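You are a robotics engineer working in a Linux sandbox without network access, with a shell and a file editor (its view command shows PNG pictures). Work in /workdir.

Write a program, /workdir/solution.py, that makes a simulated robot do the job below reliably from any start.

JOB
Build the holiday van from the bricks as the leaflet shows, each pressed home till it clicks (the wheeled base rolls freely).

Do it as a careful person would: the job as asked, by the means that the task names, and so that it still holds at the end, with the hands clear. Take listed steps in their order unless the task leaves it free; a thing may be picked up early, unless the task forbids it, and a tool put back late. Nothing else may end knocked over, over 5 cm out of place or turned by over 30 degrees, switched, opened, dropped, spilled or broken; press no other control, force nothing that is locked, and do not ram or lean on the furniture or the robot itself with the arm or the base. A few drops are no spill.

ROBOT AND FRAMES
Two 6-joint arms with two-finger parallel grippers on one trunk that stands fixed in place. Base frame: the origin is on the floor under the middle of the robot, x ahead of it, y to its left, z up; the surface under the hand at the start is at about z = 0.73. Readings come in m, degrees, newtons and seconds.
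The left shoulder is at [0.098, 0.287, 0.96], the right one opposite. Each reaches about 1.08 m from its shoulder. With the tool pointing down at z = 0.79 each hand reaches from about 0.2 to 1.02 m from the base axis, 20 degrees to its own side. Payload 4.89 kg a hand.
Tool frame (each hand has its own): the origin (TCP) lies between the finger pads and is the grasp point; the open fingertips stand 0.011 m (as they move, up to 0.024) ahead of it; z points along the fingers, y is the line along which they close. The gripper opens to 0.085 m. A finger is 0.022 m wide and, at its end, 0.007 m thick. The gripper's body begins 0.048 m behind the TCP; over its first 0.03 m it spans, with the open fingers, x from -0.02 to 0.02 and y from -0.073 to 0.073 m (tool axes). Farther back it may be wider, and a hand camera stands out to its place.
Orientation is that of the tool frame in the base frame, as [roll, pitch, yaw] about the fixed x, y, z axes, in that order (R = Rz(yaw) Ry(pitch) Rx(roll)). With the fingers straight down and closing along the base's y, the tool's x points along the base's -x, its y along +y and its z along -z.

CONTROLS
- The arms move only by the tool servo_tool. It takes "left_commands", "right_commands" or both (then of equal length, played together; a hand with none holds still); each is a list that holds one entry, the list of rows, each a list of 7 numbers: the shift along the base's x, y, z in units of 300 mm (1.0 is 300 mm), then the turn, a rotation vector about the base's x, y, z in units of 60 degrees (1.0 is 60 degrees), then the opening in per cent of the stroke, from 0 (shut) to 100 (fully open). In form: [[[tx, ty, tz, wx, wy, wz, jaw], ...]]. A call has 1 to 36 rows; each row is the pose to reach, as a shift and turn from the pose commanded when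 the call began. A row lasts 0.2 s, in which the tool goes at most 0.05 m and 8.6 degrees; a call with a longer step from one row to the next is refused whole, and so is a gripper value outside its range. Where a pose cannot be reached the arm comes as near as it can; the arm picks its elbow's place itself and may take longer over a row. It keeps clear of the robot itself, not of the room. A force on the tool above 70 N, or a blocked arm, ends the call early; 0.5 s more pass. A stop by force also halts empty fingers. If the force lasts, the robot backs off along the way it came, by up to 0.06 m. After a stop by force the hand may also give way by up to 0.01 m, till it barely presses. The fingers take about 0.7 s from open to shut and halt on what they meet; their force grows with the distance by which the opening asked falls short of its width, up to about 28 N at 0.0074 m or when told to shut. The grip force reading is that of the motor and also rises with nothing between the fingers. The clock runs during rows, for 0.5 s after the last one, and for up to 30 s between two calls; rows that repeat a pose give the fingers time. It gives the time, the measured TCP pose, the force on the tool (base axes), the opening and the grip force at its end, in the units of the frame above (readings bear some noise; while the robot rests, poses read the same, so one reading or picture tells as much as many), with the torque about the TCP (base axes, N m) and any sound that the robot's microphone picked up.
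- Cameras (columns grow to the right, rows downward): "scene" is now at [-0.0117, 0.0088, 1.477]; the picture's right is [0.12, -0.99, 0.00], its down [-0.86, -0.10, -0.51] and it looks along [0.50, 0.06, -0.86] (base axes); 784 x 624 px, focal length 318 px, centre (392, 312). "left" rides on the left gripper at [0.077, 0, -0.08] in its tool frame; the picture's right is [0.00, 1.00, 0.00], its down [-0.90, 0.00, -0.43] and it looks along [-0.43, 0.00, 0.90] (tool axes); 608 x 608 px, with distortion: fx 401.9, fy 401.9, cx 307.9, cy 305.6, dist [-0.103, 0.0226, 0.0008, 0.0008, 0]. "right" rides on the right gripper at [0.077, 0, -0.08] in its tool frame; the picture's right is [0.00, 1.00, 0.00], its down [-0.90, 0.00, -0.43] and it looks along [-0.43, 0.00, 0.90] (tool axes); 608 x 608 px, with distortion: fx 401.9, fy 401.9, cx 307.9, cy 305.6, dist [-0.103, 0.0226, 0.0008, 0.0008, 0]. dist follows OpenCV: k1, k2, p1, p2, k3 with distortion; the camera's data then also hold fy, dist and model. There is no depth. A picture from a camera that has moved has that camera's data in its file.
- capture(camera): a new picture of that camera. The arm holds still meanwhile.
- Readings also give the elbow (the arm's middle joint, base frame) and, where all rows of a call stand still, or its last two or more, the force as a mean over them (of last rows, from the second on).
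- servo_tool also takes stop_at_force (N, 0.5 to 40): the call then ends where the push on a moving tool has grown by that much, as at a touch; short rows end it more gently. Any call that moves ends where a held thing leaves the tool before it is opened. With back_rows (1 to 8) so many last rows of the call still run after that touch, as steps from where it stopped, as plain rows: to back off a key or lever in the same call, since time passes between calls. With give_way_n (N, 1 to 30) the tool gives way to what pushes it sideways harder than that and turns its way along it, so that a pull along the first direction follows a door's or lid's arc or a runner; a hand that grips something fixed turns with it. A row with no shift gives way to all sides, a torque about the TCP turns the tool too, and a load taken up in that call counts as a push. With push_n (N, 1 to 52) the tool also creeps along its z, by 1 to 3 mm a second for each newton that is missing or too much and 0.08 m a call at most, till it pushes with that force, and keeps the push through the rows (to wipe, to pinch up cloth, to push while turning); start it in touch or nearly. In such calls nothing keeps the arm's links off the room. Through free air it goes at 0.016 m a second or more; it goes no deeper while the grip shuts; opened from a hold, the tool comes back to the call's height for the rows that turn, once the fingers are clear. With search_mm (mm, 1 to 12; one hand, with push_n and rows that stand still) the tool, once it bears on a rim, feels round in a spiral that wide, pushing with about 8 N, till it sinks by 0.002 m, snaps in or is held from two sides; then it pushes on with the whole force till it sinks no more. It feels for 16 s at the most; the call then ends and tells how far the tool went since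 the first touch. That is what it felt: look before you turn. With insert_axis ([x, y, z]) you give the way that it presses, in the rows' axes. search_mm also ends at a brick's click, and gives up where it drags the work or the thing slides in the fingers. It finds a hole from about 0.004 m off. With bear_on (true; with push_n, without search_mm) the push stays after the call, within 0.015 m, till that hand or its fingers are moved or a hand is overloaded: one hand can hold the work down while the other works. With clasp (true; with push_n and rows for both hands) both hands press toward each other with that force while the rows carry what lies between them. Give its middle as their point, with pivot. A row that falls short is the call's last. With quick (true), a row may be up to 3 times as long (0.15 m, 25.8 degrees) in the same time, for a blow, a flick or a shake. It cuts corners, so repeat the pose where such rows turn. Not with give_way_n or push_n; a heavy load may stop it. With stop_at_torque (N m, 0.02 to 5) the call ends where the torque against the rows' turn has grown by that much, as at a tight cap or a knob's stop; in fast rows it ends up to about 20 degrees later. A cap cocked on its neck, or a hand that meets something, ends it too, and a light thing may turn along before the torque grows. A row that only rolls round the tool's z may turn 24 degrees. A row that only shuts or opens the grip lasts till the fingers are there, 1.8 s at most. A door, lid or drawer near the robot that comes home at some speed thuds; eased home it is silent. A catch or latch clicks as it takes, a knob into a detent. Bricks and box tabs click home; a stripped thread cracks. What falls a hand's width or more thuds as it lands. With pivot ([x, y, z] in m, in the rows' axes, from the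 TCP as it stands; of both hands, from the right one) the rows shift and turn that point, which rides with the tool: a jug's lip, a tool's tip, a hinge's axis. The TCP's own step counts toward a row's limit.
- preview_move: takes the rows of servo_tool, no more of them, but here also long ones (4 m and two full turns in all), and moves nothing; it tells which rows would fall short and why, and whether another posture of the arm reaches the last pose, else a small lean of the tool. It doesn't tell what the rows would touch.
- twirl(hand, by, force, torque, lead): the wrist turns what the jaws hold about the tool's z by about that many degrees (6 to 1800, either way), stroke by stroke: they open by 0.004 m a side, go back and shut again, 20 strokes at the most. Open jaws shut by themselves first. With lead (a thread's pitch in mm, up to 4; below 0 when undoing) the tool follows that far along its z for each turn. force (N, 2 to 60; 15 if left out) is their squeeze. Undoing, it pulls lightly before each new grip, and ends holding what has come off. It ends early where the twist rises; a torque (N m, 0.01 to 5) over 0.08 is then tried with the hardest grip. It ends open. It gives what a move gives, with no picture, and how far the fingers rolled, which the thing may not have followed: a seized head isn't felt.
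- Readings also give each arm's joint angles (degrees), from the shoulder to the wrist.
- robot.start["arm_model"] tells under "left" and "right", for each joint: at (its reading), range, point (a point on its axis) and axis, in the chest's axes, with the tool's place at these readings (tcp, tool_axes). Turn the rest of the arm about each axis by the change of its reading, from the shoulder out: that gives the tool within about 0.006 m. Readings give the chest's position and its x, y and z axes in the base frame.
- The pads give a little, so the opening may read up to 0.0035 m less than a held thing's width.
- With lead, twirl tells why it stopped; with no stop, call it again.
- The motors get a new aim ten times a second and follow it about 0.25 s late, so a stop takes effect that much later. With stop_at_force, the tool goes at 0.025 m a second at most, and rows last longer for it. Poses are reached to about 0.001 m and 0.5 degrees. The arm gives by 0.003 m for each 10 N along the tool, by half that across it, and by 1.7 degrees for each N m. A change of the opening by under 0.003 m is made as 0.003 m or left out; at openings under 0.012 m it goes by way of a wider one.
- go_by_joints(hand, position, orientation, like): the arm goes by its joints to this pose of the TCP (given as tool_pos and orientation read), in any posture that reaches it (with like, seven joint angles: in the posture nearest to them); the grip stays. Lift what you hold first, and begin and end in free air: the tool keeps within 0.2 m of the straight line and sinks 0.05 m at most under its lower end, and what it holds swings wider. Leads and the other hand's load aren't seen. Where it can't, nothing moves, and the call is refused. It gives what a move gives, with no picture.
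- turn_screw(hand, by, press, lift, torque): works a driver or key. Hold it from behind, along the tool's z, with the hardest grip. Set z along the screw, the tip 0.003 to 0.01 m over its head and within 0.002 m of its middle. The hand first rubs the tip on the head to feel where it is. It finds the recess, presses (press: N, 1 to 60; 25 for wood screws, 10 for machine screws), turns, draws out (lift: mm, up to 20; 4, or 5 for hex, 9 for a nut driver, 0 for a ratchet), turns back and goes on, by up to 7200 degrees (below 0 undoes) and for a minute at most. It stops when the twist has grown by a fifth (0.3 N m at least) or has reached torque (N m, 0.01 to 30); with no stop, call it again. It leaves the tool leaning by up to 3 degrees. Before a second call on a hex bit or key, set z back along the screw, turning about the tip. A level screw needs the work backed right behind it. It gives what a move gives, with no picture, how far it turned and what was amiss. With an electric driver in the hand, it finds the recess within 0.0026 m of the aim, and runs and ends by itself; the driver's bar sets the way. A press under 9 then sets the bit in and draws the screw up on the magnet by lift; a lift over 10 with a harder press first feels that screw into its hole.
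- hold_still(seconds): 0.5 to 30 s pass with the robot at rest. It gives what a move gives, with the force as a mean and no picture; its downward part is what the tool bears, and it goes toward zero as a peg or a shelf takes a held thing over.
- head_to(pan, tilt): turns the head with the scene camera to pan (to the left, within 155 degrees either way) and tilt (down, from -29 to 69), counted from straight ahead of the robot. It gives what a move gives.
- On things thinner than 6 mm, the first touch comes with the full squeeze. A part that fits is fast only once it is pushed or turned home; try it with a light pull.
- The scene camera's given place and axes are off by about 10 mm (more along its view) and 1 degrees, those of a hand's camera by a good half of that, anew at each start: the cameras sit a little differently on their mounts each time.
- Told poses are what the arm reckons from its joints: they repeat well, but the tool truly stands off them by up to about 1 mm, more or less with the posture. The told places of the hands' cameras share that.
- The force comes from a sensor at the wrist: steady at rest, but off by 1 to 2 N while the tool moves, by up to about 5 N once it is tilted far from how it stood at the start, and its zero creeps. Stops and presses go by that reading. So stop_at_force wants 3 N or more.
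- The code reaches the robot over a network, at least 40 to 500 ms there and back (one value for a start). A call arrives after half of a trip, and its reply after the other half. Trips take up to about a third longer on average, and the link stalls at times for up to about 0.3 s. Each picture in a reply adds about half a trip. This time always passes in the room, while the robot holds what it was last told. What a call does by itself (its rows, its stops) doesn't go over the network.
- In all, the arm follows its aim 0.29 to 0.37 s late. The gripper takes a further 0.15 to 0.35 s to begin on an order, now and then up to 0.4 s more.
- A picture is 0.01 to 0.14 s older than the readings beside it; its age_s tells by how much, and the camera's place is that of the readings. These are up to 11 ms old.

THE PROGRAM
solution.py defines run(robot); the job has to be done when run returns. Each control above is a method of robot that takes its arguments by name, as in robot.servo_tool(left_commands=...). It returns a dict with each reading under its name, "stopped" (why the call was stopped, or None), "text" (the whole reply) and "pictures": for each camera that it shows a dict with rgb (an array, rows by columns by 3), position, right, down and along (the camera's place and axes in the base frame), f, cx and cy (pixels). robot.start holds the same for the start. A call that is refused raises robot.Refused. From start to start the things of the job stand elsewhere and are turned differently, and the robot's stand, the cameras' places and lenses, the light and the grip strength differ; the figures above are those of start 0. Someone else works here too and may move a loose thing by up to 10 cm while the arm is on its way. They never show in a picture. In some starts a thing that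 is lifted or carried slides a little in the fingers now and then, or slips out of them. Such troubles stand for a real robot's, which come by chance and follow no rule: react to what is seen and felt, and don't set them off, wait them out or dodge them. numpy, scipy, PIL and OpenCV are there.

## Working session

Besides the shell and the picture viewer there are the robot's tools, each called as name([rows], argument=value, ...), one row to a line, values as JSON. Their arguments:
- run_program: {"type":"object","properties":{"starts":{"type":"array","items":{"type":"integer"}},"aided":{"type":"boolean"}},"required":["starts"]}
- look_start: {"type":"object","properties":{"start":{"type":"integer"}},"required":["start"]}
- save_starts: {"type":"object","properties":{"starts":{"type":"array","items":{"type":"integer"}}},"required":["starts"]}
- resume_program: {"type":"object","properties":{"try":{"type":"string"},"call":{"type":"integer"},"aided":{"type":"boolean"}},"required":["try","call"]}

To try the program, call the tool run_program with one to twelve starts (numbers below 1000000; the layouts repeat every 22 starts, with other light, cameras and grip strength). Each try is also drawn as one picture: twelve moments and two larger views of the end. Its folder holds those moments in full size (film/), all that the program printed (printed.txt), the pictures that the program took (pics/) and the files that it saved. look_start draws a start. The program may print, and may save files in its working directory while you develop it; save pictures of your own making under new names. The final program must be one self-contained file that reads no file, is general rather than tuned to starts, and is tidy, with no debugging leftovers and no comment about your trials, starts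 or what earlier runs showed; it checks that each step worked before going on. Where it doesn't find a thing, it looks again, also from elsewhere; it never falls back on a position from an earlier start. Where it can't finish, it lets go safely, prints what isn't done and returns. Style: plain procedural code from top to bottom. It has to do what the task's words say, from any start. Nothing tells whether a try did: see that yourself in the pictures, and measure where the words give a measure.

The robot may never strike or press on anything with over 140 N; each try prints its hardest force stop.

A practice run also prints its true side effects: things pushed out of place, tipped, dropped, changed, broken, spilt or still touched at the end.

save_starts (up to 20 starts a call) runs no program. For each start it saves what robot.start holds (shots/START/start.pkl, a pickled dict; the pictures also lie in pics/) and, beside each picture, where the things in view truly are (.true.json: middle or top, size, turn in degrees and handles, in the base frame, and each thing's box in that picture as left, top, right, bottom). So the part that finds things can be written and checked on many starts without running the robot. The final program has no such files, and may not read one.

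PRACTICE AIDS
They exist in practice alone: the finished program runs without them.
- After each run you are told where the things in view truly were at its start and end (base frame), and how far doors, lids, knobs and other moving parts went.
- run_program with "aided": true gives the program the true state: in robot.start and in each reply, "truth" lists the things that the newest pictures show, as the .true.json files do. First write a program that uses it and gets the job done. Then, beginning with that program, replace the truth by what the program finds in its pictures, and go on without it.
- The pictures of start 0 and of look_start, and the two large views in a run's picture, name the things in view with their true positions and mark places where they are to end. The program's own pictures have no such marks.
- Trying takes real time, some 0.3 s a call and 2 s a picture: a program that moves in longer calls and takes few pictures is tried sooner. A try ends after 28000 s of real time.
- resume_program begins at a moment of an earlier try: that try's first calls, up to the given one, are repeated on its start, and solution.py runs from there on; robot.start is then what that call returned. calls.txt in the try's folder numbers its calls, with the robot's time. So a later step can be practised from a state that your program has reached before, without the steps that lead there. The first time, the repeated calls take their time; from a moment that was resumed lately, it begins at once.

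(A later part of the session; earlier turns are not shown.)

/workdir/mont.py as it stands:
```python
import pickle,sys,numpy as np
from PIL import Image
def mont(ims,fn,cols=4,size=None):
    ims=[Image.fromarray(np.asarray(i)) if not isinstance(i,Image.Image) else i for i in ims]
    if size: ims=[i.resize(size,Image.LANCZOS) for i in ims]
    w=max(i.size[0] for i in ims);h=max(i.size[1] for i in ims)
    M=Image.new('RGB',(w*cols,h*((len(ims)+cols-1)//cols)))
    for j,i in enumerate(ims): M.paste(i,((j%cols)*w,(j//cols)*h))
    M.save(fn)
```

```bash
cd /workdir && sed -n 331,600p src/f_task.py
```

```text
    """Finds the held part and the van in one picture; gives what is amiss, if anything."""
    held = job["held"]
    if not still_held(job):
        return "it slipped out"
    view = look(job, held["hand"])
    if not see_held(job, view, steady) or angle(held["grip"][:3, 2], -UP) > 10:
        return "it sits askew in the fingers"
    load = moved_solids(MODELS[held["kind"]]["solids"], view["tool"] @ held["grip"])
    return None if track_van(job, view, blockers=[load]) else "the van has moved"


def line_up(job, seat, offset):
    """Moves the held part to the offset from its seat, again while the readings show it off to a side."""
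    for enough in np.linspace(0.28, 0.5, 8) * MM:
        going = follow(job, job["held"]["hand"], [aim(job, seat, offset)], 3 * MM)
        if not going or np.linalg.norm((over_seat(job, seat) - offset)[:2]) < enough:
            break


def lower(job, hand, depth, stride, **options):
    return follow(job, hand, [shifted(job["aims"][hand], -depth * UP)], stride, **options)


def press(job, hand, force, gap=0.0):
    """Goes down by the gap and on till the arm's give makes about that force, which drops as the part sinks."""
    lower(job, hand, gap + GIVE * max(force - job["now"][hand + "_wrist_force"][2], 2), 1.4 * MM, loaded=True)


def bring_over(job, seat, rises):
    """Carries the held part down to just over the studs or its lower neighbour; gives what is amiss, if anything."""
    hand = job["held"]["hand"]
    offset = np.array([1.5 * MM * np.sign(round(rises[0] - rises[1], 4)), 0, max(STUD, min(rises)) + HOVER])
    travel(job, hand, raised(job, hand, aim(job, seat, offset + 0.015 * UP)))
    amiss = measure(job, False)
    if amiss is None:
        goal = aim(job, seat, offset)
        follow(job, hand, [shifted(goal, UP * (tool_pose(job, hand)[2, 3] - goal[2, 3]))])
        follow(job, hand, [goal], 4 * MM, stop_at_force=5)
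        if tool_pose(job, hand)[2, 3] > goal[2, 3] + 4 * MM:
            return "something is in its way"
    return amiss


def comes_free(job):
    """Lifts the held part a little; whether the van stays behind. If it doesn't, the part is lowered again."""
    held, van = job["held"], job["van"]
    hand, before = held["hand"], tool_pose(job, held["hand"])
    follow(job, hand, [shifted(before, 0.014 * UP)], 4 * MM)
    view = look(job, hand)
    load = moved_solids(MODELS[held["kind"]]["solids"], view["tool"] @ held["grip"])
    if not still_held(job) or track_van(job, view, blockers=[load]) and job["van"]["pose"][2, 3] < BOARD_Z + 3 * MM:
        return True
    job["van"] = van
    follow(job, hand, [shifted(before, -3 * MM * UP)], 2 * MM, stop_at_force=5)
    return False


def put_on(job, seat):
    """Gets the held part onto its studs and presses as hard as the grip bears; gives what is amiss, if anything.

    A part that rides on the studs' rims can sit nearly as low as one that has
    caught. So one that doesn't sink is lifted a little: if it stays low, it has caught.
    """
    held = job["held"]
    hand, rises = held["hand"], side_rises(job, held["kind"], seat)
    amiss = bring_over(job, seat, rises)
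    nudges = 0.45 * MM * np.array([(0, 0), (0, 0), (1, 0), (-1, 0), (0, 1), (0, -1), (2, 0), (-2, 0), (0, 0)])
    misses, force, pressed, caught, job["clicked"] = 0, 0, False, False, False
    while amiss is None and not job["clicked"]:
        amiss = measure(job, True)
        if force and still_held(job):
            amiss = None
        if amiss or job["clicked"]:
            break
        height = over_seat(job, seat)[2]
        rim = min(rises) if STUD < min(rises) < height + 2 * MM else STUD
        spent = force > 35 or force > 20 and job["now"][hand + "_wrist_force"][2] < force - 8
        caught = caught or height < (SUNK if force else CAUGHT)
        if spent and caught:
            break
        if not spent and (caught or height < CAUGHT):
            force = max(force, 16) + 7
            press(job, hand, force)
        elif force or height < rim + 0.3 * HOVER and misses < len(nudges):
            misses, force = misses + 1, 0
            follow(job, hand, [shifted(tool_pose(job, hand), max(rim + HOVER - height, MM) * UP)], 3 * MM)
        elif misses >= len(nudges):
            amiss = "it doesn't go onto its studs"
        else:
            line_up(job, seat, np.r_[nudges[misses], rim + HOVER])
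            if rim > STUD:
                lower(job, hand, over_seat(job, seat)[2] - STUD - HOVER, 2 * MM, stop_at_force=5)
                misses += over_seat(job, seat)[2] > rim - 3 * MM
            elif still_held(job):
                force = 16
                press(job, hand, force, over_seat(job, seat)[2] - 2.7 * MM)
        pressed = pressed or force > 0
    unload(job, hand)
    if job["clicked"] or amiss and pressed and still_held(job) and not comes_free(job):
        return None
    return amiss


def push_home(job, hand, kind, seat):
    """Presses a part that has caught on its studs with the shut fingertips; whether it clicks or lies on its seat.

    Once something has been heard to pop, a click may be that of another part, so the push goes on to the full force.
    """
    place = (-0.06 * seat[0, 3], 0, MODELS[kind]["high"][2] + tip_reach(0))
    home = max((job["van"]["pose"] @ seat @ frame(hanging(facing), place) for facing in (0, 180)),
               key=lambda pose: pose[:3, 0] @ tool_pose(job, hand)[:3, 0])
    set_jaws(job, hand, 0)
    if follow(job, hand, [backed(home, 0.02), backed(home, CAUGHT + 2 * MM)], 4 * MM, stop_at_force=6):
        for force in (18, 28, 38, 46, 54):
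            if (job["popped"] or not job["clicked"]) and tool_pose(job, hand)[2, 3] > home[2, 3] - 3 * MM:
                press(job, hand, force)
    height = tool_pose(job, hand)[2, 3] - home[2, 3]
    unload(job, hand)
    follow(job, hand, [backed(home, 0.035)], 0.01)
    set_jaws(job, hand, 0.07)
    return job["clicked"] or abs(height) < 1.4 * MM


def check_seat(job, hand, kind, seat):
    """How the part just let go sits: its pose relative to its seat, or None if it isn't seen."""
    view = look(job, hand)
    guess = job["van"]["pose"] @ seat
    if not track_van(job, view, blockers=[moved_solids(MODELS[kind]["solids"], guess)]):
        return None
    van = moved_solids(MODELS["van"]["bodies"], job["van"]["pose"])
    found = locate(view, MODELS[kind], job["van"]["pose"] @ shifted(seat, MM * UP), 3 * MM, 3 * MM, [van])
    return inverse(job["van"]["pose"] @ seat) @ found["pose"] if found["support"] > 0.5 else None


def next_part(job, kind, tried):
    """The part to see to next: one that lies on the van, else the handiest of this kind; or None."""
    def trouble(part):
        return (angle(part["pose"][:3, 2], UP) + 100 * gap_between(part, middle_of(job["van"])) +
                40 * sum(gap_between(part, place) < 0.02 for place in tried))

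    strays = [part for part in job["parts"] if middle_of(part)[2] > BOARD_Z + DECK and at_van(job, part)]
    return min(strays or [part for part in job["parts"] if part["kind"] == kind], key=trouble, default=None)


def fetch(job, kind, seat):
    """Gets a part of this kind into a hand, held so that it can be pressed on."""
    rounds, turns = itertools.count(1), itertools.cycle((0, 0, 70, -70, 130, -130))
    aside, tried = next(turns), []
    for _ in range(30):
        while job["lost"]:
            search_round(job, *job["lost"].pop())
        part = next_part(job, kind, tried)
        if part is None:
            round_ = next(rounds)
            if round_ > 3:
                return False
            survey(job, round_)
            if next_part(job, kind, tried) is None:
                search_round(job, kind, middle_of(job["van"]))
            continue
        tried.append(middle_of(part))
        plan = plan_for(job, part, kind, seat)
        target = plan["part"] if plan else part
        hand = plan["hand"] if plan else hands_for(job, middle_of(part))[len(tried) % 3 == 0]
        ahead = bearing(job, hand, middle_of(target))
        seen = inspect(job, hand, target, lean_and_yaw(plan["tool"], ahead)[1] + aside if plan else ahead + aside)
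        aside = next(turns) if seen is None or plan is None else 0
        if seen is None and at_van(job, target):
            job["lost"].append((target["kind"], middle_of(target)))
        if seen is None or seen["kind"] != target["kind"]:
            continue
        plan = plan_for(job, seen, kind, seat) if target is part else plan_tidying(job, seen, HANDS)
        if plan is None or plan["hand"] != hand or plan["part"] is not seen or not grasp(job, plan):
            continue
        if plan["down"] is None:
            return True
        set_down(job, plan["down"])
    return False


def finish(job, hand, kind, seat):
    """Checks the part that the fingers have left at its seat and pushes it home if need be; whether it is on."""
    sits = check_seat(job, hand, kind, seat)
    if job["clicked"] and not job["popped"]:
        return True
    there = job["clicked"] or sits is None or np.abs(sits[:2, 3]).max() < 3.5 * MM
    return there and push_home(job, hand, kind, seat)


def build(job, kind, seat):
    """Puts one part of the leaflet on the van."""
    for _ in range(8):
        if job["held"] is None and not fetch(job, kind, seat):
            return False
        hand = job["held"]["hand"]
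        amiss = put_on(job, seat)
        if amiss is None:
            release(job)
            if finish(job, hand, kind, seat):
                MODELS["van"] = joined(MODELS["van"], kind, seat)
                job["built"].append((kind, seat))
                return True
            job["lost"].append((kind, middle_of(job["van"])))
        elif not still_held(job):
            note_loss(job)
        elif amiss == "the van has moved":
            if not seek_van(job, hand):
                return False
        else:
            print("The %s isn't on yet: %s." % (kind, amiss))
            put_back(job)
            if amiss == "something is in its way":
                job["lost"] += [(other, middle_of(job["van"])) for other in missing_kinds(job)]
    return False


def prepare(job):
    """Finds the board and the base, checks the cameras and lists the parts; gives what is amiss, if anything."""
    for hand in HANDS:
        park(job, hand)
    if not see_board(job):
        return "the board wasn't found"
    for hand in HANDS:
        for attempt in range(4):
            if (job["van"] is not None and attempt == 0 or seek_van(job, hand)) and calibrate(job, hand):
                break
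        else:
            return "the base wasn't found"
    survey(job, 0)
    return None


def new_job(robot):
    """All that the program keeps count of."""
    start = robot.start
    MODELS["van"] = build_model("van")
    job = {"robot": robot, "now": start, "arms": start["arm_model"],
           "chest": frame(np.transpose(start["chest axes"]), start["chest position"]),
           "jaws": dict.fromkeys(HANDS, STROKE), "fixes": dict.fromkeys(HANDS), "barred": {hand: [] for hand in HANDS},
           "board": None, "van": None, "held": None, "clicked": False, "popped": False,
           "parts": [], "built": [], "lost": [], "failed": [], "blocked": []}
    job["aims"] = {hand: tool_pose(job, hand) for hand in HANDS}
    job["parked"] = {hand: np.vstack(arm_links(job, hand, joint_angles(job, hand, frame(DOWN, PARKS[hand])))) for hand in HANDS}
    return job


def build_van(job):
    """Goes through the leaflet; gives what is amiss, if anything."""
    amiss = prepare(job)
    for step, kind, ahead, left, height in LEAFLET:
        if amiss is None and not build(job, kind, frame(None, (ahead * PITCH, left * PITCH, DECK + height))):
            amiss = "the %s of step %d and all after it aren't on" % (kind, step)
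    return amiss


def run(robot):
    job = new_job(robot)
    try:
        amiss = build_van(job)
    except robot.Refused as refusal:
        amiss = "a move was refused (%s) with %d of %d parts on" % (refusal, len(job["built"]), len(LEAFLET))
    print("The van is built." if amiss is None else "Not done: %s." % amiss)
    if job["held"] is not None:
        put_back(job)
    for hand in HANDS:
        park(job, hand)
```

```bash
cd /workdir && cat src/e_plan.py; cat t31.py; cat t36.py; cat t37.py
```

```text
# ---------------------------------------------------------------- planning grasps

def obstacles_near(job, place, but=None):
    """Points on all things near the place."""
    things = [part for part in job["parts"] + [job["van"]] if part is not but]
    points = np.vstack([carry(part["pose"], MODELS[part["kind"]]["skin"]) for part in things])
    return points[np.linalg.norm((points - place)[:, :2], axis=1) < 0.22]


def touches(tool, opening, points, margin):
    """Whether the gripper at this pose comes within the margin of one of the points."""
    local, boxes = carry(inverse(tool), points), gripper_boxes(opening)
    return any(((local > low - margin) & (local < high + margin)).all(1).any() for low, high in boxes)


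def backed(tool, distance):
    return shifted(tool, -distance * tool[:3, 2])


def way_is_free(tool, width, opening, points, margin):
    """Whether the open gripper gets down to the pose and can shut there."""
    way = [backed(tool, distance) for distance in np.linspace(0, APPROACH, 4)]
    way += [shifted(way[-1], UP * height) for height in (0.02, 0.04, 0.06)]
    return not (touches(tool, width, points, margin) or any(touches(pose, opening, points, margin) for pose in way))


def floor_room(job, points):
    """How far the points stay above the board or the table (the least along the last axis)."""
    floor = np.where(board_outside(job["board"], points) < 4 * MM, BOARD_Z, TABLE_Z)
    return (points[..., 2] - floor).min(-1)


def grasp_plan(job, part, hand, tool, width, snug):
    """The plan to take the part with the tool at this pose, if nothing is in the way and the arm gets there."""
    opening = min(STROKE, width + (5 if snug else 11) * MM)
    if any(np.abs(tool - failed)[:3, :3].max() < 0.1 and np.abs(tool - failed)[:3, 3].max() < 5 * MM for failed in job["failed"]):
        return None
    if not (way_is_free(tool, width, opening, obstacles_near(job, tool[:3, 3], part), (1 if snug else 3) * MM) and
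            way_is_free(tool, opening, opening, carry(part["pose"], MODELS[part["kind"]]["skin"]), -1.5 * MM) and
            reaches(job, hand, tool) and reaches(job, hand, backed(tool, APPROACH))):
        return None
    return {"part": part, "hand": hand, "tool": tool, "width": width, "opening": opening}


def hands_for(job, place):
    """The hands, the one at work or else the nearer one first."""
    return sorted(HANDS, key=lambda hand: np.linalg.norm(place - shoulder(job, hand)) +
                  0.25 * np.linalg.norm(tool_pose(job, hand)[:3, 3] - place))


def building_grip(kind, facing, offset=0.0):
    """The tool's pose on a part that is to be pressed home, the camera behind it (facing 0) or ahead (180)."""
    reach = tip_reach(2 * MODELS[kind]["high"][1])
    return frame(hanging(facing), (offset - 4 * MM * (kind == "slope"), 0, TIP_ROOM[kind] + reach))


def can_build(job, hand, seat, grip):
    tool = job["van"]["pose"] @ seat @ grip
    return reaches(job, hand, tool, 35) and reaches(job, hand, shifted(tool, 0.07 * UP))


def plan_building(job, part, seat):
    """A grasp from which the part can go straight onto the van, or None."""
    kind = part["kind"]
    width, inward = 2 * MODELS[kind]["high"][1], 0 if seat[0, 3] > 0 else 180
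    least_room = -1.5 * MM if angle(part["pose"][:3, 2], UP) < 3 else 1.5 * MM
    for snug, offset, facing in itertools.product((False, True), (0, 4 * MM, -4 * MM), (inward, 180 - inward)):
        if offset and kind in ("windscreen", "green"):
            continue
        grip = building_grip(kind, facing, offset)
        for hand in hands_for(job, middle_of(part)):
            here = tool_pose(job, hand)
            poses = sorted((part["pose"] @ same for same in symmetries(kind)), key=lambda pose: -(pose @ grip)[:3, 0] @ here[:3, 0])
            for pose in poses if can_build(job, hand, seat, grip) else ():
                tool = pose @ grip
                if angle(tool[:3, 2], -UP) < 40 and floor_room(job, carry(tool, gripper_points(width))) > least_room:
                    plan = grasp_plan(job, part, hand, tool, width, snug)
                    if plan:
                        return dict(plan, grip=inverse(grip), down=None)
    return None


def grip_faces(kind):
    """For each line along which a part can be gripped: that line, its width and points of the faces there."""
    model = MODELS[kind]
    for degrees in range(0, 180, 15 if kind == "green" else 90):
        axis, half = turn("z", degrees)[:, 0], model["high"][int(degrees == 90)]
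        u, z = np.meshgrid(np.arange(-31, 32, 2) * MM, np.arange(1, 40, 2) * MM)
        points = np.outer(u, np.cross(UP, axis)) + np.outer(z, UP)
        depth = (half - 1.6 * MM) * axis
        yield axis, 2 * half, points[within(points + depth, model["bodies"]) & within(points - depth, model["bodies"])]


def free_spots(job, part, hand, builders):
    """Places on the board with room round them, that this hand and one of the builders reach, the best first."""
    grid = carry(job["board"], [(x, y, 0) for x in np.arange(-0.1, 0.101, 0.025) for y in np.arange(-0.325, 0.33, 0.025)])
    things = [carry(other["pose"], MODELS[other["kind"]]["skin"]) for other in job["parts"] + [job["van"]] if other is not part]
    room = cKDTree(np.vstack(things + job["blocked"])[:, :2]).query(grid[:, :2])[0]
    worth = np.minimum(room, 0.085) - 0.05 * np.linalg.norm(grid - middle_of(part), axis=1)
    worth += 0.3 * np.minimum(-board_outside(job["board"], grid), 0.11)

    def handy(one, spot):
        return reaches(job, one, frame(hanging(bearing(job, one, spot)), spot + 0.03 * UP), 45)

    spots = []
    for index in np.argsort(-worth):
        spot = grid[index]
        if (room[index] > 0.047 and all(np.linalg.norm(spot - other) > 0.06 for other in spots) and
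                handy(hand, spot) and any(handy(one, spot) for one in builders)):
            spots.append(spot)
            if len(spots) == 5:
                break
    return spots


def plan_setting_down(job, part, hand, grip, rest, width, spots):
    """The tool's pose that sets the part, turned by rest, down on one of the spots, or None."""
    lift = -lowest(part["kind"], frame(rest))
    for spot in spots:
        points = obstacles_near(job, spot, part)
        centred = rest @ MODELS[part["kind"]]["middle"] * (1, 1, 0)
        tools = [frame(turn("z", yaw), spot) @ frame(rest, lift * UP - centred) @ grip for yaw in range(0, 360, 30)]
        ahead = bearing(job, hand, spot)
        for tool in sorted(tools, key=lambda tool: abs(lean_and_yaw(tool, ahead)[1] - ahead)):
            if (reaches(job, hand, tool) and reaches(job, hand, backed(tool, APPROACH)) and
                    way_is_free(tool, width, min(STROKE, width + 0.02), points, 8 * MM)):
                return tool
    return None


def best_holds(job, pose, rest, kind, axes, width, face):
    """A few places for the fingertips on the faces, with the tool's axes given, as poses in the part's frame."""
    x, z = face @ axes[:, 0], face @ axes[:, 2]
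    a, b = (ticks.reshape(-1, 1) for ticks in np.meshgrid(x.mean() + np.arange(-18, 19, 3) * MM,
                                                          z.mean() + np.arange(-14, 20, 1.0) * MM))
    area = 4 * ((np.abs(x - a) < 11 * MM) & (z < b) & (z > b - 30 * MM)).sum(1)
    places = a * axes[:, 0] + (b - tip_reach(width)) * axes[:, 2]
    points = places[:, None] + gripper_points(width) @ axes.T
    room = np.minimum(floor_room(job, carry(pose, points)), (points @ rest[2]).min(1) - lowest(kind, frame(rest)))
    worth = np.minimum(area, 200) - 4 * np.hypot(a - x.mean(), b - 8 * MM - z.mean())[:, 0] / MM + 15 * np.minimum(room / MM, 2.5)
    holds = []
    for index in np.argsort(-worth):
        if area[index] >= 44 and room[index] > 0.5 * MM and all(np.linalg.norm(places[index] - hold[:3, 3]) > 5 * MM for hold in holds):
            holds.append(frame(axes, places[index]))
            if len(holds) == 3:
                break
    return holds


def plan_tidying(job, part, builders):
    """A grasp and a free spot for setting the part down as nearly upright as can be, or None."""
    kind, pose = part["kind"], part["pose"]
    options = []
    for axis, width, face in grip_faces(kind):
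        for closing, pitch in itertools.product((axis, -axis), range(-170, 181, 10)):
            along = turn(closing, pitch) @ -UP
            lean = angle(pose[:3, :3] @ along, -UP)
            for slant in {min(abs(pitch), limit) for limit in (65, 50, 35)} if lean < 62 else ():
                over = abs(pitch) - slant
                cost = 3 * over + 0.02 * (lean ** 2 + 0.7 * slant ** 2)
                axes = np.c_[np.cross(closing, along), closing, along]
                options += [(cost + 40 * snug, snug, axes, turn(closing, -np.sign(pitch) * over), width, face) for snug in (False, True)]
    spots, hopeless = {}, set()
    for _, snug, axes, rest, width, face in sorted(options, key=lambda option: option[0]):
        for hand, grip in itertools.product(hands_for(job, middle_of(part)), best_holds(job, pose, rest, kind, axes, width, face)):
            slant = (hand, round((rest @ axes)[2, 0], 2))
            plan = slant not in hopeless and grasp_plan(job, part, hand, pose @ grip, width, snug)
            if plan:
                if hand not in spots:
                    spots[hand] = free_spots(job, part, hand, builders)
                down = plan_setting_down(job, part, hand, grip, rest, width, spots[hand])
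                if down is not None:
                    return dict(plan, grip=inverse(grip), down=down)
                hopeless.add(slant)
    return None


def builders_for(job, kind, seat):
    return [hand for hand in HANDS if any(can_build(job, hand, seat, building_grip(kind, facing)) for facing in (0, 180))]


def plan_for(job, part, wanted, seat):
    """How to take the part to the van if it is of the wanted kind, or else to a better spot, or else a neighbour out of its way."""
    if part["kind"] == wanted:
        plan = plan_building(job, part, seat) or plan_tidying(job, part, builders_for(job, wanted, seat))
    else:
        plan = plan_tidying(job, part, HANDS)
    for other in sorted(job["parts"], key=lambda other: np.linalg.norm(middle_of(other) - middle_of(part))):
        if plan is None and other is not part and np.linalg.norm(middle_of(other) - middle_of(part)) < 0.1:
            plan = plan_tidying(job, other, HANDS)
    return plan
from vis import *
import json,sys,time
for s in map(int,sys.argv[1:]):
    st=pickle.load(open('shots/%d/start.pkl'%s,'rb'))
    job=new_job(type('R',(),{'start':st})())
    tr=json.load(open(glob.glob('shots/%d/pics/*scene*.true.json'%s)[0])); th=tr['things'] if isinstance(tr,dict) else tr
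    th=[t for t in th if t['name'] in NAMES]
    k,vp=[true_pose(t) for t in th if NAMES[t['name']][0]=='van'][0]
    a=45 if s in (2,3,7,17,19) else 0
    job['board']=frame(turn('z',a),np.r_[vp[:2,3]-turn('z',a)[:2,:2]@[0.061,0.102],BOARD_Z]); job['van']={'kind':'van','pose':vp}
    job['parts']=[]
    for t in th:
        k,p=true_pose(t); p[2,3]=BOARD_Z
        if k!='van': job['parts'].append({'kind':k,'pose':p})
    o=[]; t0=time.time()
    for i in range(14):
        k,seat=seat_of(i); note=''
        for tries in range(5):
            part=next_part(job,k,[])
            if part is None: note+='?'; break
            plan=plan_for(job,part,k,seat)
            if plan is None: note+='NONE(%.2f %.2f)'%tuple(part['pose'][:2,3]); job['parts']=[p for p in job['parts'] if p is not part]; break
            m=middle_of(plan['part'])
            if viewpoint(job,plan['hand'],m,0.085,lean_and_yaw(plan['tool'],bearing(job,plan['hand'],m))[1]) is None: note+='NOVIEW(%.2f %.2f)'%tuple(m[:2])
            if plan['down'] is None:
                job['parts']=[p for p in job['parts'] if p is not part]; note+=plan['hand'][0]; break
            note+='t' if plan['part'] is part else 'n'; plan['part']['pose']=plan['down']@plan['grip']
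        MODELS['van']=joined(MODELS['van'],k,seat); o.append(note)
    print(s,' '.join(o),'%.0fs'%(time.time()-t0),flush=True)
from vis import *
import re
run='021_start108'
L=open('runs/%s/log.txt'%run).read().split('\n')
n=[int(re.search(r'view(\d+)',l).group(1)) for l in L[:803] if 'look ' in l][-1]
v,job=load(run,n); kind,seat=seat_of(len(job['built']))
print(P(job['board']))
part=[p for p in job['parts'] if p['kind']=='red'][0]
f=detect(v,job['board'],['red'],0.12,[job['van']]); part=f[0]; job['parts']=[part]
plan=plan_for(job,part,kind,seat); t=backed(plan['tool'],APPROACH); print(P(t), t[:3,2])
def show(name,pose):
    a=joint_angles(job,'right',pose); tool,places,axes=arm_chain(job,'right',a)
    print(name,a.round(0)); print((carry(inverse(job['board']),np.r_[places,[tool[:3,3]]])*1000).round(0).T)
show('goal',t)
lean,yaw=lean_and_yaw(t)
show('blocked',frame(hanging(yaw,lean*13.9/np.degrees(np.linalg.norm(lean))),(0.4572,-0.4099,0.8326)))
show('park',frame(DOWN,PARKS['right']))
print(job['arms']['right'])
from vis import *
import re,sys
np.set_printoptions(precision=0)
for run in ('021_start108','021_start94'):
    L=open('runs/%s/log.txt'%run).read().split('\n')
    v,job=load(run,20)
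    for l in L:
        m=re.search(r'\. r .*?\[([-\d.]+) ([-\d.]+) ([-\d.]+) y([-\d.]+) t([-\d.]+)\]',l)
        if not m: continue
        x,y,z,yaw,t=map(float,m.groups())
        if y>-385: continue
        lean=np.radians([180-t,0,0]); pose=frame(hanging(yaw+180,lean),np.array([x,y,z])/1000)
        a=joint_angles(job,'right',pose)
        if a is None: continue
        tool,places,axes=arm_chain(job,'right',a); b=carry(inverse(job['board']),places)*1000
        print(run[9:],l[5:9],'%.1f'%t,'elbow',b[3],'w1',b[4],'pan %.0f'%a[0],'BLOCK' if 'blocked' in l else '')
# all views
out=[]
for f in glob.glob('runs/02[01]*/view*.pkl'):
    v=pickle.load(open(f,'rb')); job=v['job']
    if job['board'] is None: continue
    for h in HANDS:
        tool,places,axes=arm_chain(job,h,v['now'][h+'_joint angles']); b=carry(inverse(job['board']),places)*1000
        out.append((b[4][1],h,f[5:],b[3],b[4]))
out.sort(key=lambda o:o[0])
for o in out[:14]+out[-10:]: print(*o[1:])
```

View /workdir/start0/pics/000_scene.png

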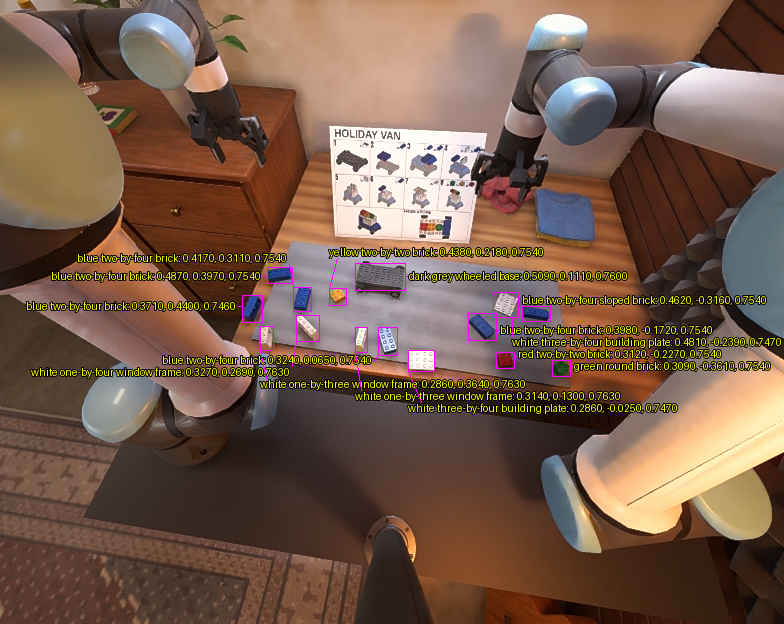

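```bash
cd /workdir && python3 t36.py 2>&1 | head -40; python3 t37.py 2>&1 | tail -40; ls runs/021_start108
```

```text
[500.1 15.2 742.0 y-0.3 t0.0]
[456.8 -424.2 815.9 y-136.7 t156.2] [-0.    0.4  -0.91]
goal [-33.   9.   0. 136. 131.  70. -82.]
[[-438. -362. -362. -381. -191. -122.  -41.  -41.]
 [-437. -322. -322. -466. -590. -484. -497. -440.]
 [ 218.  218.  218.  638.  319.  319.  204.   74.]]
blocked [-26.   4.   0. 137. 135.  78. -73.]
[[-438. -377. -377. -407. -186. -130.  -41.  -42.]
 [-437. -314. -314. -445. -553. -439. -459. -425.]
 [ 218.  218.  218.  642.  337.  337.  228.   91.]]
park [ -6. -23.   0. 111.  89.  90.  -6.]
[[-438. -425. -425. -601. -211. -198.  -99.  -99.]
 [-437. -300. -300. -415. -453. -326. -336. -336.]
 [ 218.  218.  218.  610.  620.  620.  520.  378.]]
{'at': [0.1, 17.65, 0.0, 86.39, 104.07, 90.03, 0.11], 'range': [[-170.0, 170.0], [-95.0, 112.0], [0.0, 0.0], [2.0, 164.0], [-66.0, 273.0], [-170.0, 170.0], [-175.0, 175.0]], 'point': [[0.06, -0.42, 0.0], [0.0598, -0.282, 0.0], [0.0598, -0.282, 0.0], [0.1889, -0.4128, 0.405], [0.5691, -0.4121, 0.3099], [0.5689, -0.2851, 0.3099], [0.669, -0.285, 0.2099]], 'axis': [[0.0, 0.0, 1.0], [-0.0018, 1.0, 0.0], [0.0, 0.0, 0.0], [-0.0018, 1.0, 0.0], [0.0018, -1.0, 0.0], [-1.0, -0.0018, -0.0005], [0.0005, -0.0005, -1.0]], 'slides': [False, False, False, False, False, False, False], 'tcp': [0.669, -0.285, 0.0679], 'tool_axes': [[-1.0, 0.0001, -0.0005], [0.0001, 1.0, -0.0005], [0.0005, -0.0005, -1.0]]}
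108 436  160.8 elbow [-334. -484.  628.] w1 [-195. -557.  268.] pan -28 
94 245  179.6 elbow [-458. -376.  643.] w1 [-248. -485.  330.] pan -27 
94 247  158.9 elbow [-444. -383.  643.] w1 [-257. -548.  341.] pan -42 BLOCK
94 248  157.5 elbow [-430. -395.  643.] w1 [-257. -548.  326.] pan -42 BLOCK
94 249  172.1 elbow [-455. -376.  643.] w1 [-253. -505.  333.] pan -33 
94 250  179.9 elbow [-460. -375.  643.] w1 [-247. -484.  332.] pan -27 
94 252  158.0 elbow [-437. -389.  643.] w1 [-258. -548.  333.] pan -42 BLOCK
94 253  156.3 elbow [-432. -393.  643.] w1 [-258. -548.  327.] pan -42 BLOCK
94 254  172.3 elbow [-457. -375.  643.] w1 [-253. -504.  333.] pan -32 
94 255  179.8 elbow [-461. -375.  643.] w1 [-247. -484.  333.] pan -27 
94 257  157.9 elbow [-432. -393.  643.] w1 [-256. -547.  328.] pan -41 BLOCK
94 258  157.2 elbow [-420. -405.  642.] w1 [-256. -556.  320.] pan -43 BLOCK
94 259  179.9 elbow [-460. -376.  643.] w1 [-248. -484.  331.] pan -27 
94 261  165.9 elbow [-427. -396.  643.] w1 [-256. -532.  317.] pan -38 
94 262  165.9 elbow [-363. -443.  632.] w1 [-255. -523.  263.] pan -37 
94 263  165.9 elbow [-363. -443.  632.] w1 [-256. -523.  263.] pan -37 
right 021_start108/view109.pkl [-405. -440.  642.] [-171. -507.  334.]
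right 021_start108/view102.pkl [-402. -441.  642.] [-173. -506.  331.]
right 021_start108/view108.pkl [-405. -439.  642.] [-171. -506.  335.]
right 021_start108/view104.pkl [-406. -439.  642.] [-174. -506.  333.]
right 021_start108/view107.pkl [-406. -439.  642.] [-173. -506.  334.]
right 021_start108/view105.pkl [-406. -439.  642.] [-172. -505.  334.]
right 021_start108/view110.pkl [-405. -440.  642.] [-173. -505.  333.]
right 021_start108/view106.pkl [-405. -439.  642.] [-171. -505.  335.]
right 021_start108/view103.pkl [-406. -439.  642.] [-172. -505.  334.]
right 021_start104/view097.pkl [-363. -454.  622.] [-101. -496.  333.]
right 021_start104/view070.pkl [-520. -425.  642.] [-282. -492.  338.]
right 021_start93/view091.pkl [-392. -459.  620.] [-121. -489.  339.]
right 021_start103/view094.pkl [-420. -430.  638.] [-177. -486.  335.]
right 021_start100/view033.pkl [-436. -414.  629.] [-185. -484.  337.]
left 020_start83/view114.pkl [-425.  783.  603.] [-62. 635. 620.]
left 020_start83/view115.pkl [-425.  783.  603.] [-62. 635. 620.]
left 020_start83/view110.pkl [-424.  783.  603.] [-62. 635. 620.]
left 020_start83/view066.pkl [-424.  783.  603.] [-62. 635. 621.]
left 020_start83/view067.pkl [-424.  783.  603.] [-62. 635. 621.]
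left 020_start83/view105.pkl [-425.  783.  603.] [-62. 635. 620.]
left 020_start83/view109.pkl [-424.  782.  603.] [-62. 635. 620.]
left 020_start83/view104.pkl [-426.  783.  603.] [-63. 635. 620.]
left 020_start83/view048.pkl [-425.  782.  603.] [-62. 636. 620.]
left 020_start83/view049.pkl [-425.  782.  603.] [-62. 636. 620.]
calls.txt
film
film.png
log.txt
pics
printed.txt
solution.py
state00.pkl
state01.pkl
state02.pkl
state03.pkl
state04.pkl
state05.pkl
state06.pkl
state07.pkl
state08.pkl
state09.pkl
state10.pkl
state11.pkl
state12.pkl
state13.pkl
view000.pkl
view001.pkl
view002.pkl
view003.pkl
view004.pkl
view005.pkl
view006.pkl
view007.pkl
view008.pkl
view009.pkl
view010.pkl
view011.pkl
view012.pkl
view013.pkl
view014.pkl
view015.pkl
view016.pkl
view017.pkl
view018.pkl
view019.pkl
view020.pkl
view021.pkl
view022.pkl
view023.pkl
view024.pkl
view025.pkl
view026.pkl
view027.pkl
view028.pkl
view029.pkl
view030.pkl
view031.pkl
view032.pkl
view033.pkl
view034.pkl
view035.pkl
view036.pkl
view037.pkl
view038.pkl
view039.pkl
view040.pkl
view041.pkl
view042.pkl
view043.pkl
view044.pkl
view045.pkl
view046.pkl
view047.pkl
view048.pkl
view049.pkl
view050.pkl
view051.pkl
view052.pkl
view053.pkl
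view054.pkl
view055.pkl
view056.pkl
view057.pkl
view058.pkl
view059.pkl
view060.pkl
view061.pkl
view062.pkl
view063.pkl
view064.pkl
view065.pkl
view066.pkl
view067.pkl
view068.pkl
view069.pkl
view070.pkl
view071.pkl
view072.pkl
view073.pkl
view074.pkl
view075.pkl
view076.pkl
view077.pkl
view078.pkl
view079.pkl
view080.pkl
view081.pkl
view082.pkl
view083.pkl
view084.pkl
view085.pkl
view086.pkl
view087.pkl
view088.pkl
view089.pkl
view090.pkl
view091.pkl
view092.pkl
view093.pkl
view094.pkl
view095.pkl
view096.pkl
view097.pkl
view098.pkl
view099.pkl
view100.pkl
view101.pkl
view102.pkl
view103.pkl
view104.pkl
view105.pkl
view106.pkl
view107.pkl
view108.pkl
view109.pkl
view110.pkl
view111.pkl
view112.pkl
view113.pkl
view114.pkl
view115.pkl
view116.pkl
view117.pkl
view118.pkl
view119.pkl
view120.pkl
view121.pkl
```

```bash
cd /workdir && cat devtail.py; cat runs/02[01]*/log.txt | grep -o "STOP.*" | sed 's/[0-9.-]\+/N/g' | cut -c1-140 | sort | uniq -c | sort -rn | head -20; ls runs | tail -40
```

```text
# ======== dev harness
import time as _t, pickle as _pk, traceback as _tb, os as _os
np.set_printoptions(precision=2, suppress=True, linewidth=200)
_L = open('log.txt', 'a'); _T0 = _t.time(); _depth = [0]; _J = {}; _calls = [0]; _views = []
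def _log(*a):
    print('%4d %3d ' % (_t.time() - _T0, _calls[0]) + ' ' * _depth[0], *a, file=_L, flush=True)
def _p(pose): return '[%.1f %.1f %.1f y%.1f t%.1f]' % (*(pose[:3, 3] * 1000), heading(pose), min(angle(pose[:3, 2], UP), 999))
def _s(x):
    if isinstance(x, np.ndarray): return _p(x) if x.shape == (4, 4) else str(np.round(x * 1000, 1))
    if isinstance(x, dict):
        if 'robot' in x: return ''
        if 'rgb' in x: return 'view%d' % x.get('n', -1)
        if 'tool' in x and 'part' in x: return '<%s %s tool%s w%.0f/%.0f %s>' % (x['hand'], x['part']['kind'], _p(x['tool']), x['width'] * 1e3, x['opening'] * 1e3, 'BUILD' if x['down'] is None else 'down' + _p(x['down']) + _p(x['down'] @ x['grip']))
        if 'pose' in x: return '%s%s s%.2f/%.2f r%.0f' % (x.get('kind', ''), _p(x['pose']), x.get('support', 0), x.get('shown', 0), x.get('rating', 0))
        return 'dict'
    if isinstance(x, (list, tuple)): return '(' + ', '.join(_s(i) for i in x) + ')'
    if isinstance(x, float): return '%.4g' % x
    return str(x)
def _wrap(name, after=None, enter=True):
    f = globals()[name]
    def g(*a, **k):
        if enter: _log('>', name, _s([x for x in a if not (isinstance(x, dict) and 'robot' in x)]))
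        _depth[0] += 1
        try: r = f(*a, **k)
        finally: _depth[0] -= 1
        if not enter or r is not None or after: _log('<' if enter else '=', name, _s(r), after(*a) if after else '')
        return r
    globals()[name] = g
_servo0, _look0, _build0 = servo, look, build
def servo(job, hand, poses, start, **o):
    ok = _servo0(job, hand, poses, start, **o); _calls[0] += 1; r = job['now']
    heard = [l for l in r['text'].split('\n') if 'heard' in l]
    tool = tool_pose(job, hand); err = (tool[:3, 3] - poses[-1][:3, 3]) * 1000 if np.any(start != np.eye(4)) else ''
    heard += [l[:200].split('can:')[-1] for l in r['text'].split('\n') if 'out of reach' in l]
    _log('.', hand[0], len(poses), o or '', _p(tool), err, 'F', r[hand + '_wrist_force'], 'w%.1f' % (r[hand + '_opening'] * 1000), 't%.0f' % r['time_s'], *heard, ('STOP ' + str(r['stopped'])) if r['stopped'] else '')
    return ok
_listen0 = listen
def listen(job, reply):
    if 'time_s' not in reply or 'pictures' in reply and 'left_opening' not in reply:
        if len(_views) == 3 or 'heard' in reply.get('text', ''): _log('CAPTURE heard?', list(reply), reply.get('text', '')[:300].replace('\n', '|'))
    _listen0(job, reply)
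def look(job, hand):
    v = _look0(job, hand); _calls[0] += 1 + (not _views); v['n'] = len(_views); _views.append(1)
    _pk.dump(dict({k: v[k] for k in v if k not in ('dx', 'dy', 'light', 'rgb', 'valid')}, rgb=v['rgb'].astype(np.uint8), job={k: job[k] for k in job if k not in ('robot', 'now')}, now={k: x for k, x in job['now'].items() if k != 'pictures'}), open('view%03d.pkl' % v['n'], 'wb'))
    _log('look', hand, 'view%d' % v['n']); return v
def build(job, kind, seat):
    _pk.dump(({k: job[k] for k in job if k not in ('robot', 'now')}, MODELS['van']), open('state%02d.pkl' % len(job['built']), 'wb'))
    _log('#### BUILD', len(job['built']), kind); _J['job'] = job; _J['seat'] = seat
    if len(job['built']) >= _LIMIT: return False
    return _build0(job, kind, seat)
for _n in ('see_board', 'seek_van', 'inspect', 'grasp', 'set_down', 'put_back', 'put_on', 'push_home', 'note_loss', 'fetch', 'search_round'): _wrap(_n)
_wrap('calibrate', lambda job, hand: '' if job['fixes'][hand] is None else _p(job['fixes'][hand]) + _p(job['van']['pose']))
_wrap('survey', lambda job, r: _p(job['board']) + ' n=%d\n     ' % len(job['parts']) + '\n     '.join(_s(p) for p in job['parts']))
_wrap('track_van', lambda job, *a: _s(job['van']), False)
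_wrap('measure', lambda job, s: _p(inverse(job['van']['pose'] @ _J['seat']) @ tool_pose(job, job['held']['hand']) @ job['held']['grip']), False)
_wrap('see_held', lambda job, *a: _p(job['held']['grip']), False)
for _n in ('plan_for', 'detect', 'check_seat', 'detect_stray'): _wrap(_n, None, False)
_run0 = run
def run(robot):
    try: _run0(robot)
    except Exception: _log(_tb.format_exc()); print(_tb.format_exc()[-600:])
    _log('END'); print('built', len(_J['job']['built']) if _J else 0, end=' '); import resource; print('real %.0f s, %d calls, cpu %.0f s, %d MB' % (_t.time() - _T0, _calls[0], _t.process_time(), resource.getrusage(0).ru_maxrss / 1024))
     43 STOP stopped in row N (left hand): the force on the tool changed by as much as was asked; the commanded pose now lies on the row's line, as 
     20 STOP stopped in row N (right hand): the arm was blocked (forearm on something outside); the commanded pose is now the measured one
     19 STOP stopped in row N (right hand): the force on the tool changed by as much as was asked; the commanded pose now lies on the row's line, as
      5 STOP stopped in row N (right hand): the held thing left the tool; the commanded pose is now the measured one
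      3 STOP stopped in row N (left hand): the held thing left the tool; the commanded pose is now the measured one
      2 STOP stopped in row N (right hand): the arm was blocked; the commanded pose is now the measured one
      1 STOP stopped in row N (right hand): the force on the tool passed its limit at N N (the readings are from after the stop); the commanded pose
      1 STOP stopped in row N (left hand): the arm was blocked; the commanded pose is now the measured one
012_start0
013_start0
014_start0
015_start0
016_start0
017_start44
017_start46
017_start49
018_start50
018_start52
018_start53
018_start54
018_start55
018_start56
019_start0
019_start1
019_start3
020_start66
020_start67
020_start68
020_start69
020_start70
020_start73
020_start77
020_start79
020_start83
020_start85
020_start87
021_start100
021_start102
021_start103
021_start104
021_start106
021_start108
021_start90
021_start93
021_start94
021_start96
021_start97
021_start98
```

```bash
cd /workdir && cat vis.py; sed -n 1,120p src/a_geom.py
```

```text
import glob,pickle
for f in sorted(glob.glob('/workdir/src/[a-z]_*.py')): exec(compile(open(f).read(),f,'exec'))
np.set_printoptions(precision=2,suppress=True,linewidth=170)
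from mont import mont
def tool_of(r,h): return frame(Rotation.from_euler('xyz',r[h+'_orientation'],degrees=True).as_matrix(),r[h+'_tool_pos'])
def view_of(x,fix=None):
    h=x['hand']
    if h=='scene': return make_view(x['pic'])
    return make_view(x['pic'],tool_of(x['r'],h),x['r'][h+'_opening'],fix)
def things_of(x):
    t=x['truth']; t=t['things'] if isinstance(t,dict) else t
    return [a for a in t if 'size' in a]
NAMES={'blue two-by-four brick':('brick',-90),'blue two-by-four sloped brick':('slope',0),'white one-by-four window frame':('windscreen',-90),'white one-by-three window frame':('window',0),'white three-by-four building plate':('plate',-90),'red two-by-two brick':('red',0),'yellow two-by-two brick':('yellow',0),'green round brick':('green',0),'dark grey wheeled base':('van',0)}
def true_pose(t):
    k,d=NAMES[t['name']]
    return k,frame(turn('z',t['yaw']+d),[t['centre'][0],t['centre'][1],t['foot_top_z'][0]])
def draw(view,items,zoom=4,pad=15,gamma=0.8,blockers=()):
    P=[project(view,carry(p,visible_edges(view,m,p,blockers)[0][:,:3])) for m,p in items]
    A=np.vstack(P); lo=np.maximum(A.min(0)-pad,0).astype(int); hi=(A.max(0)+pad).astype(int)
    im=(255*(view['rgb'][lo[1]:hi[1],lo[0]:hi[0]]/255)**gamma).astype(np.uint8)
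    im=cv2.resize(im,None,fx=zoom,fy=zoom,interpolation=cv2.INTER_CUBIC)
    for i,p in enumerate(P):
        for q in (p-lo+0.5)*zoom-0.5: cv2.circle(im,tuple(np.round(q*8).astype(int)),8 if zoom>2 else 4,[(0,255,0),(255,0,255),(255,255,0)][i%3],-1,cv2.LINE_AA,3)
    return im
def load(run,n):
    """view, job from a dev run"""
    v=pickle.load(open('/workdir/runs/%s/view%03d.pkl'%(run,n),'rb'))
    t=v['told']; pic=dict(rgb=v['rgb'],position=t[:3,3],right=t[:3,0],down=t[:3,1],along=t[:3,2],f=v['focal'][0],fy=v['focal'][1],cx=v['centre'][0],cy=v['centre'][1],dist=v['dist'])
    view=make_view(pic,v['tool'],v['opening'],inverse(t)@v['camera']); view['hiding']=v['hiding']
    job=v['job']; job['now']=v['now']
    MODELS['van']=build_model('van')
    for k,s in job['built']: MODELS['van']=joined(MODELS['van'],k,s)
    return view,job
def seat_of(i):
    _,k,a,l,h=LEAFLET[i]; return k,frame(None,(a*PITCH,l*PITCH,DECK+h))
def P(pose): return '[%.1f %.1f %.1f y%.1f t%.1f]' % (*(pose[:3, 3] * 1000), heading(pose), angle(pose[:3, 2], UP))
def agree(view,model,pose,blockers=()):
    e,_=visible_edges(view,model,pose,blockers)
    pts,slope,off,st,w=match_edges(view,e,pose,1.5)
    return project(view,pts),st*np.exp(-0.5*(off/0.6)**2),w
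def draw2(view,items,zoom=2,box=None,gamma=0.8):
    """items: (model,pose,blockers); green = found, red = missing"""
    R=[agree(view,*it) for it in items]; A=np.vstack([r[0] for r in R])
    lo=np.maximum(A.min(0)-10,0).astype(int); hi=(A.max(0)+10).astype(int)
    if box is not None: lo,hi=np.array(box[:2]),np.array(box[2:])
    im=(255*(view['rgb'][lo[1]:hi[1],lo[0]:hi[0]]/255)**gamma).astype(np.uint8)
    im=cv2.resize(im,None,fx=zoom,fy=zoom,interpolation=cv2.INTER_CUBIC); raw=im.copy()
    for p,a,w in R:
        for q,s in zip((p-lo+0.5)*zoom-0.5,a): cv2.circle(im,tuple(np.round(q*8).astype(int)),9,(0,255,0) if s>0.5 else (255,0,0),-1,cv2.LINE_AA,3)
    return np.hstack([raw,im])
def save(name,ims,cols=1):
    from PIL import Image
    h=max(i.shape[0] for i in ims); w=max(i.shape[1] for i in ims); rows=-(-len(ims)//cols)
    o=np.zeros((rows*h,cols*w,3),np.uint8)
    for k,i in enumerate(ims): o[k//cols*h:k//cols*h+i.shape[0],k%cols*w:k%cols*w+i.shape[1]]=i
    Image.fromarray(o).save(name)
"""Builds the holiday van of the leaflet from loose bricks, with two arms.

The bricks are found by fitting their edge models to the pictures of the hand
cameras. Each is set upright if need be, taken, lined up with the van in one
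picture that shows both, and pressed home till it clicks.
"""
import itertools

import cv2
import numpy as np
from scipy.linalg import block_diag
from scipy.optimize import least_squares
from scipy.spatial import cKDTree
from scipy.spatial.distance import cdist
from scipy.spatial.transform import Rotation

MM = 0.001
UP = np.array([0.0, 0.0, 1.0])
FREE, LEVEL, FIXED = np.eye(3), [UP], []  # the axes about which a fit may turn a model
HANDS = ("left", "right")
PARKS = {"left": np.array([0.40, 0.42, 1.12]), "right": np.array([0.40, -0.32, 1.12])}
STROKE = 85.3 * MM
APPROACH = 0.055
SQUEEZE = 9 * MM  # asked of the fingers beyond a part's width, for their full force
GIVE = 0.45 * MM  # by which the arm yields to each newton of a press

TABLE_Z = 0.730
BOARD_Z = 0.742
BOARD_HALF = np.array([0.17, 0.40])

PITCH = 16 * MM
LAYER = 19.2 * MM
PLATE = 6.4 * MM
STUD = 4.25 * MM
DECK = 31.9 * MM
WALL = 2.4 * MM
PLAY = 0.2 * MM
CAUGHT = 3.5 * MM  # a part less high over its seat than this has the studs inside it
SUNK = 2.2 * MM  # the same for a part under load, which looks lower than it is
HOVER = 1.5 * MM

# Studs along x and y, body height and colour. A part's origin is the middle of
# its underside; on the van its x points ahead and the fingers close along its y.
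KINDS = {
    "brick": (2, 4, LAYER, "blue"),
    "slope": (2, 4, LAYER, "blue"),
    "windscreen": (1, 4, 2 * LAYER, "white"),
    "window": (3, 1, 2 * LAYER, "white"),
    "plate": (3, 4, PLATE, "white"),
    "red": (2, 2, LAYER, "red"),
    "yellow": (2, 2, LAYER, "yellow"),
    "green": (2, 2, LAYER, "green"),
    "van": (8, 4, DECK, "any"),
}

# How far the fingertips stay above a part's underside when it is pressed on.
TIP_ROOM = {"brick": 3 * MM, "slope": 2 * MM, "windscreen": 14 * MM, "window": 16 * MM, "plate": 1.2 * MM,
            "red": 6.5 * MM, "yellow": 6.5 * MM, "green": 6.5 * MM}

# The leaflet: its step, the part, its middle in studs from the middle of the
# base (ahead, left) and its height over the deck.
LEAFLET = [
    (2, "brick", -1, 0, 0),
    (2, "brick", -3, 0, 0),
    (3, "brick", 1, 0, 0),
    (3, "slope", 3, 0, 0),
    (4, "windscreen", 1.5, 0, LAYER),
    (4, "brick", -3, 0, LAYER),
    (5, "window", -0.5, 1.5, LAYER),
    (5, "window", -0.5, -1.5, LAYER),
    (6, "brick", -3, 0, 2 * LAYER),
    (7, "plate", -2.5, 0, 3 * LAYER),
    (7, "plate", 0.5, 0, 3 * LAYER),
    (8, "yellow", -1, 0, 3 * LAYER + PLATE),
    (8, "red", -3, 0, 3 * LAYER + PLATE),
    (8, "green", 1, 0, 3 * LAYER + PLATE),
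]


# ---------------------------------------------------------------- poses

def frame(rotation=None, place=(0, 0, 0)):
    pose = np.eye(4)
    if rotation is not None:
        pose[:3, :3] = rotation
    pose[:3, 3] = place
    return pose


def turn(axis, degrees):
    axis = np.eye(3)["xyz".index(axis)] if isinstance(axis, str) else unit(axis)
    return cv2.Rodrigues(axis * np.radians(degrees))[0]


def unit(vector):
    vector = np.asarray(vector, float)
    return vector / np.maximum(np.linalg.norm(vector, axis=-1, keepdims=True), 1e-12)


def carry(pose, points):
    return np.asarray(points) @ pose[:3, :3].T + pose[:3, 3]


def inverse(pose):
    return frame(pose[:3, :3].T, -pose[:3, :3].T @ pose[:3, 3])


def shifted(pose, by):
    return frame(pose[:3, :3], pose[:3, 3] + by)


def rotvec(rotation):
    return Rotation.from_matrix(rotation).as_rotvec()


def nudged(pose, step, centre):
    """The pose after a shift step[:3] and a turn step[3:] about the centre."""
    spin = cv2.Rodrigues(np.asarray(step[3:], float))[0]
    return frame(spin @ pose[:3, :3], centre + spin @ (pose[:3, 3] - centre) + step[:3])
```

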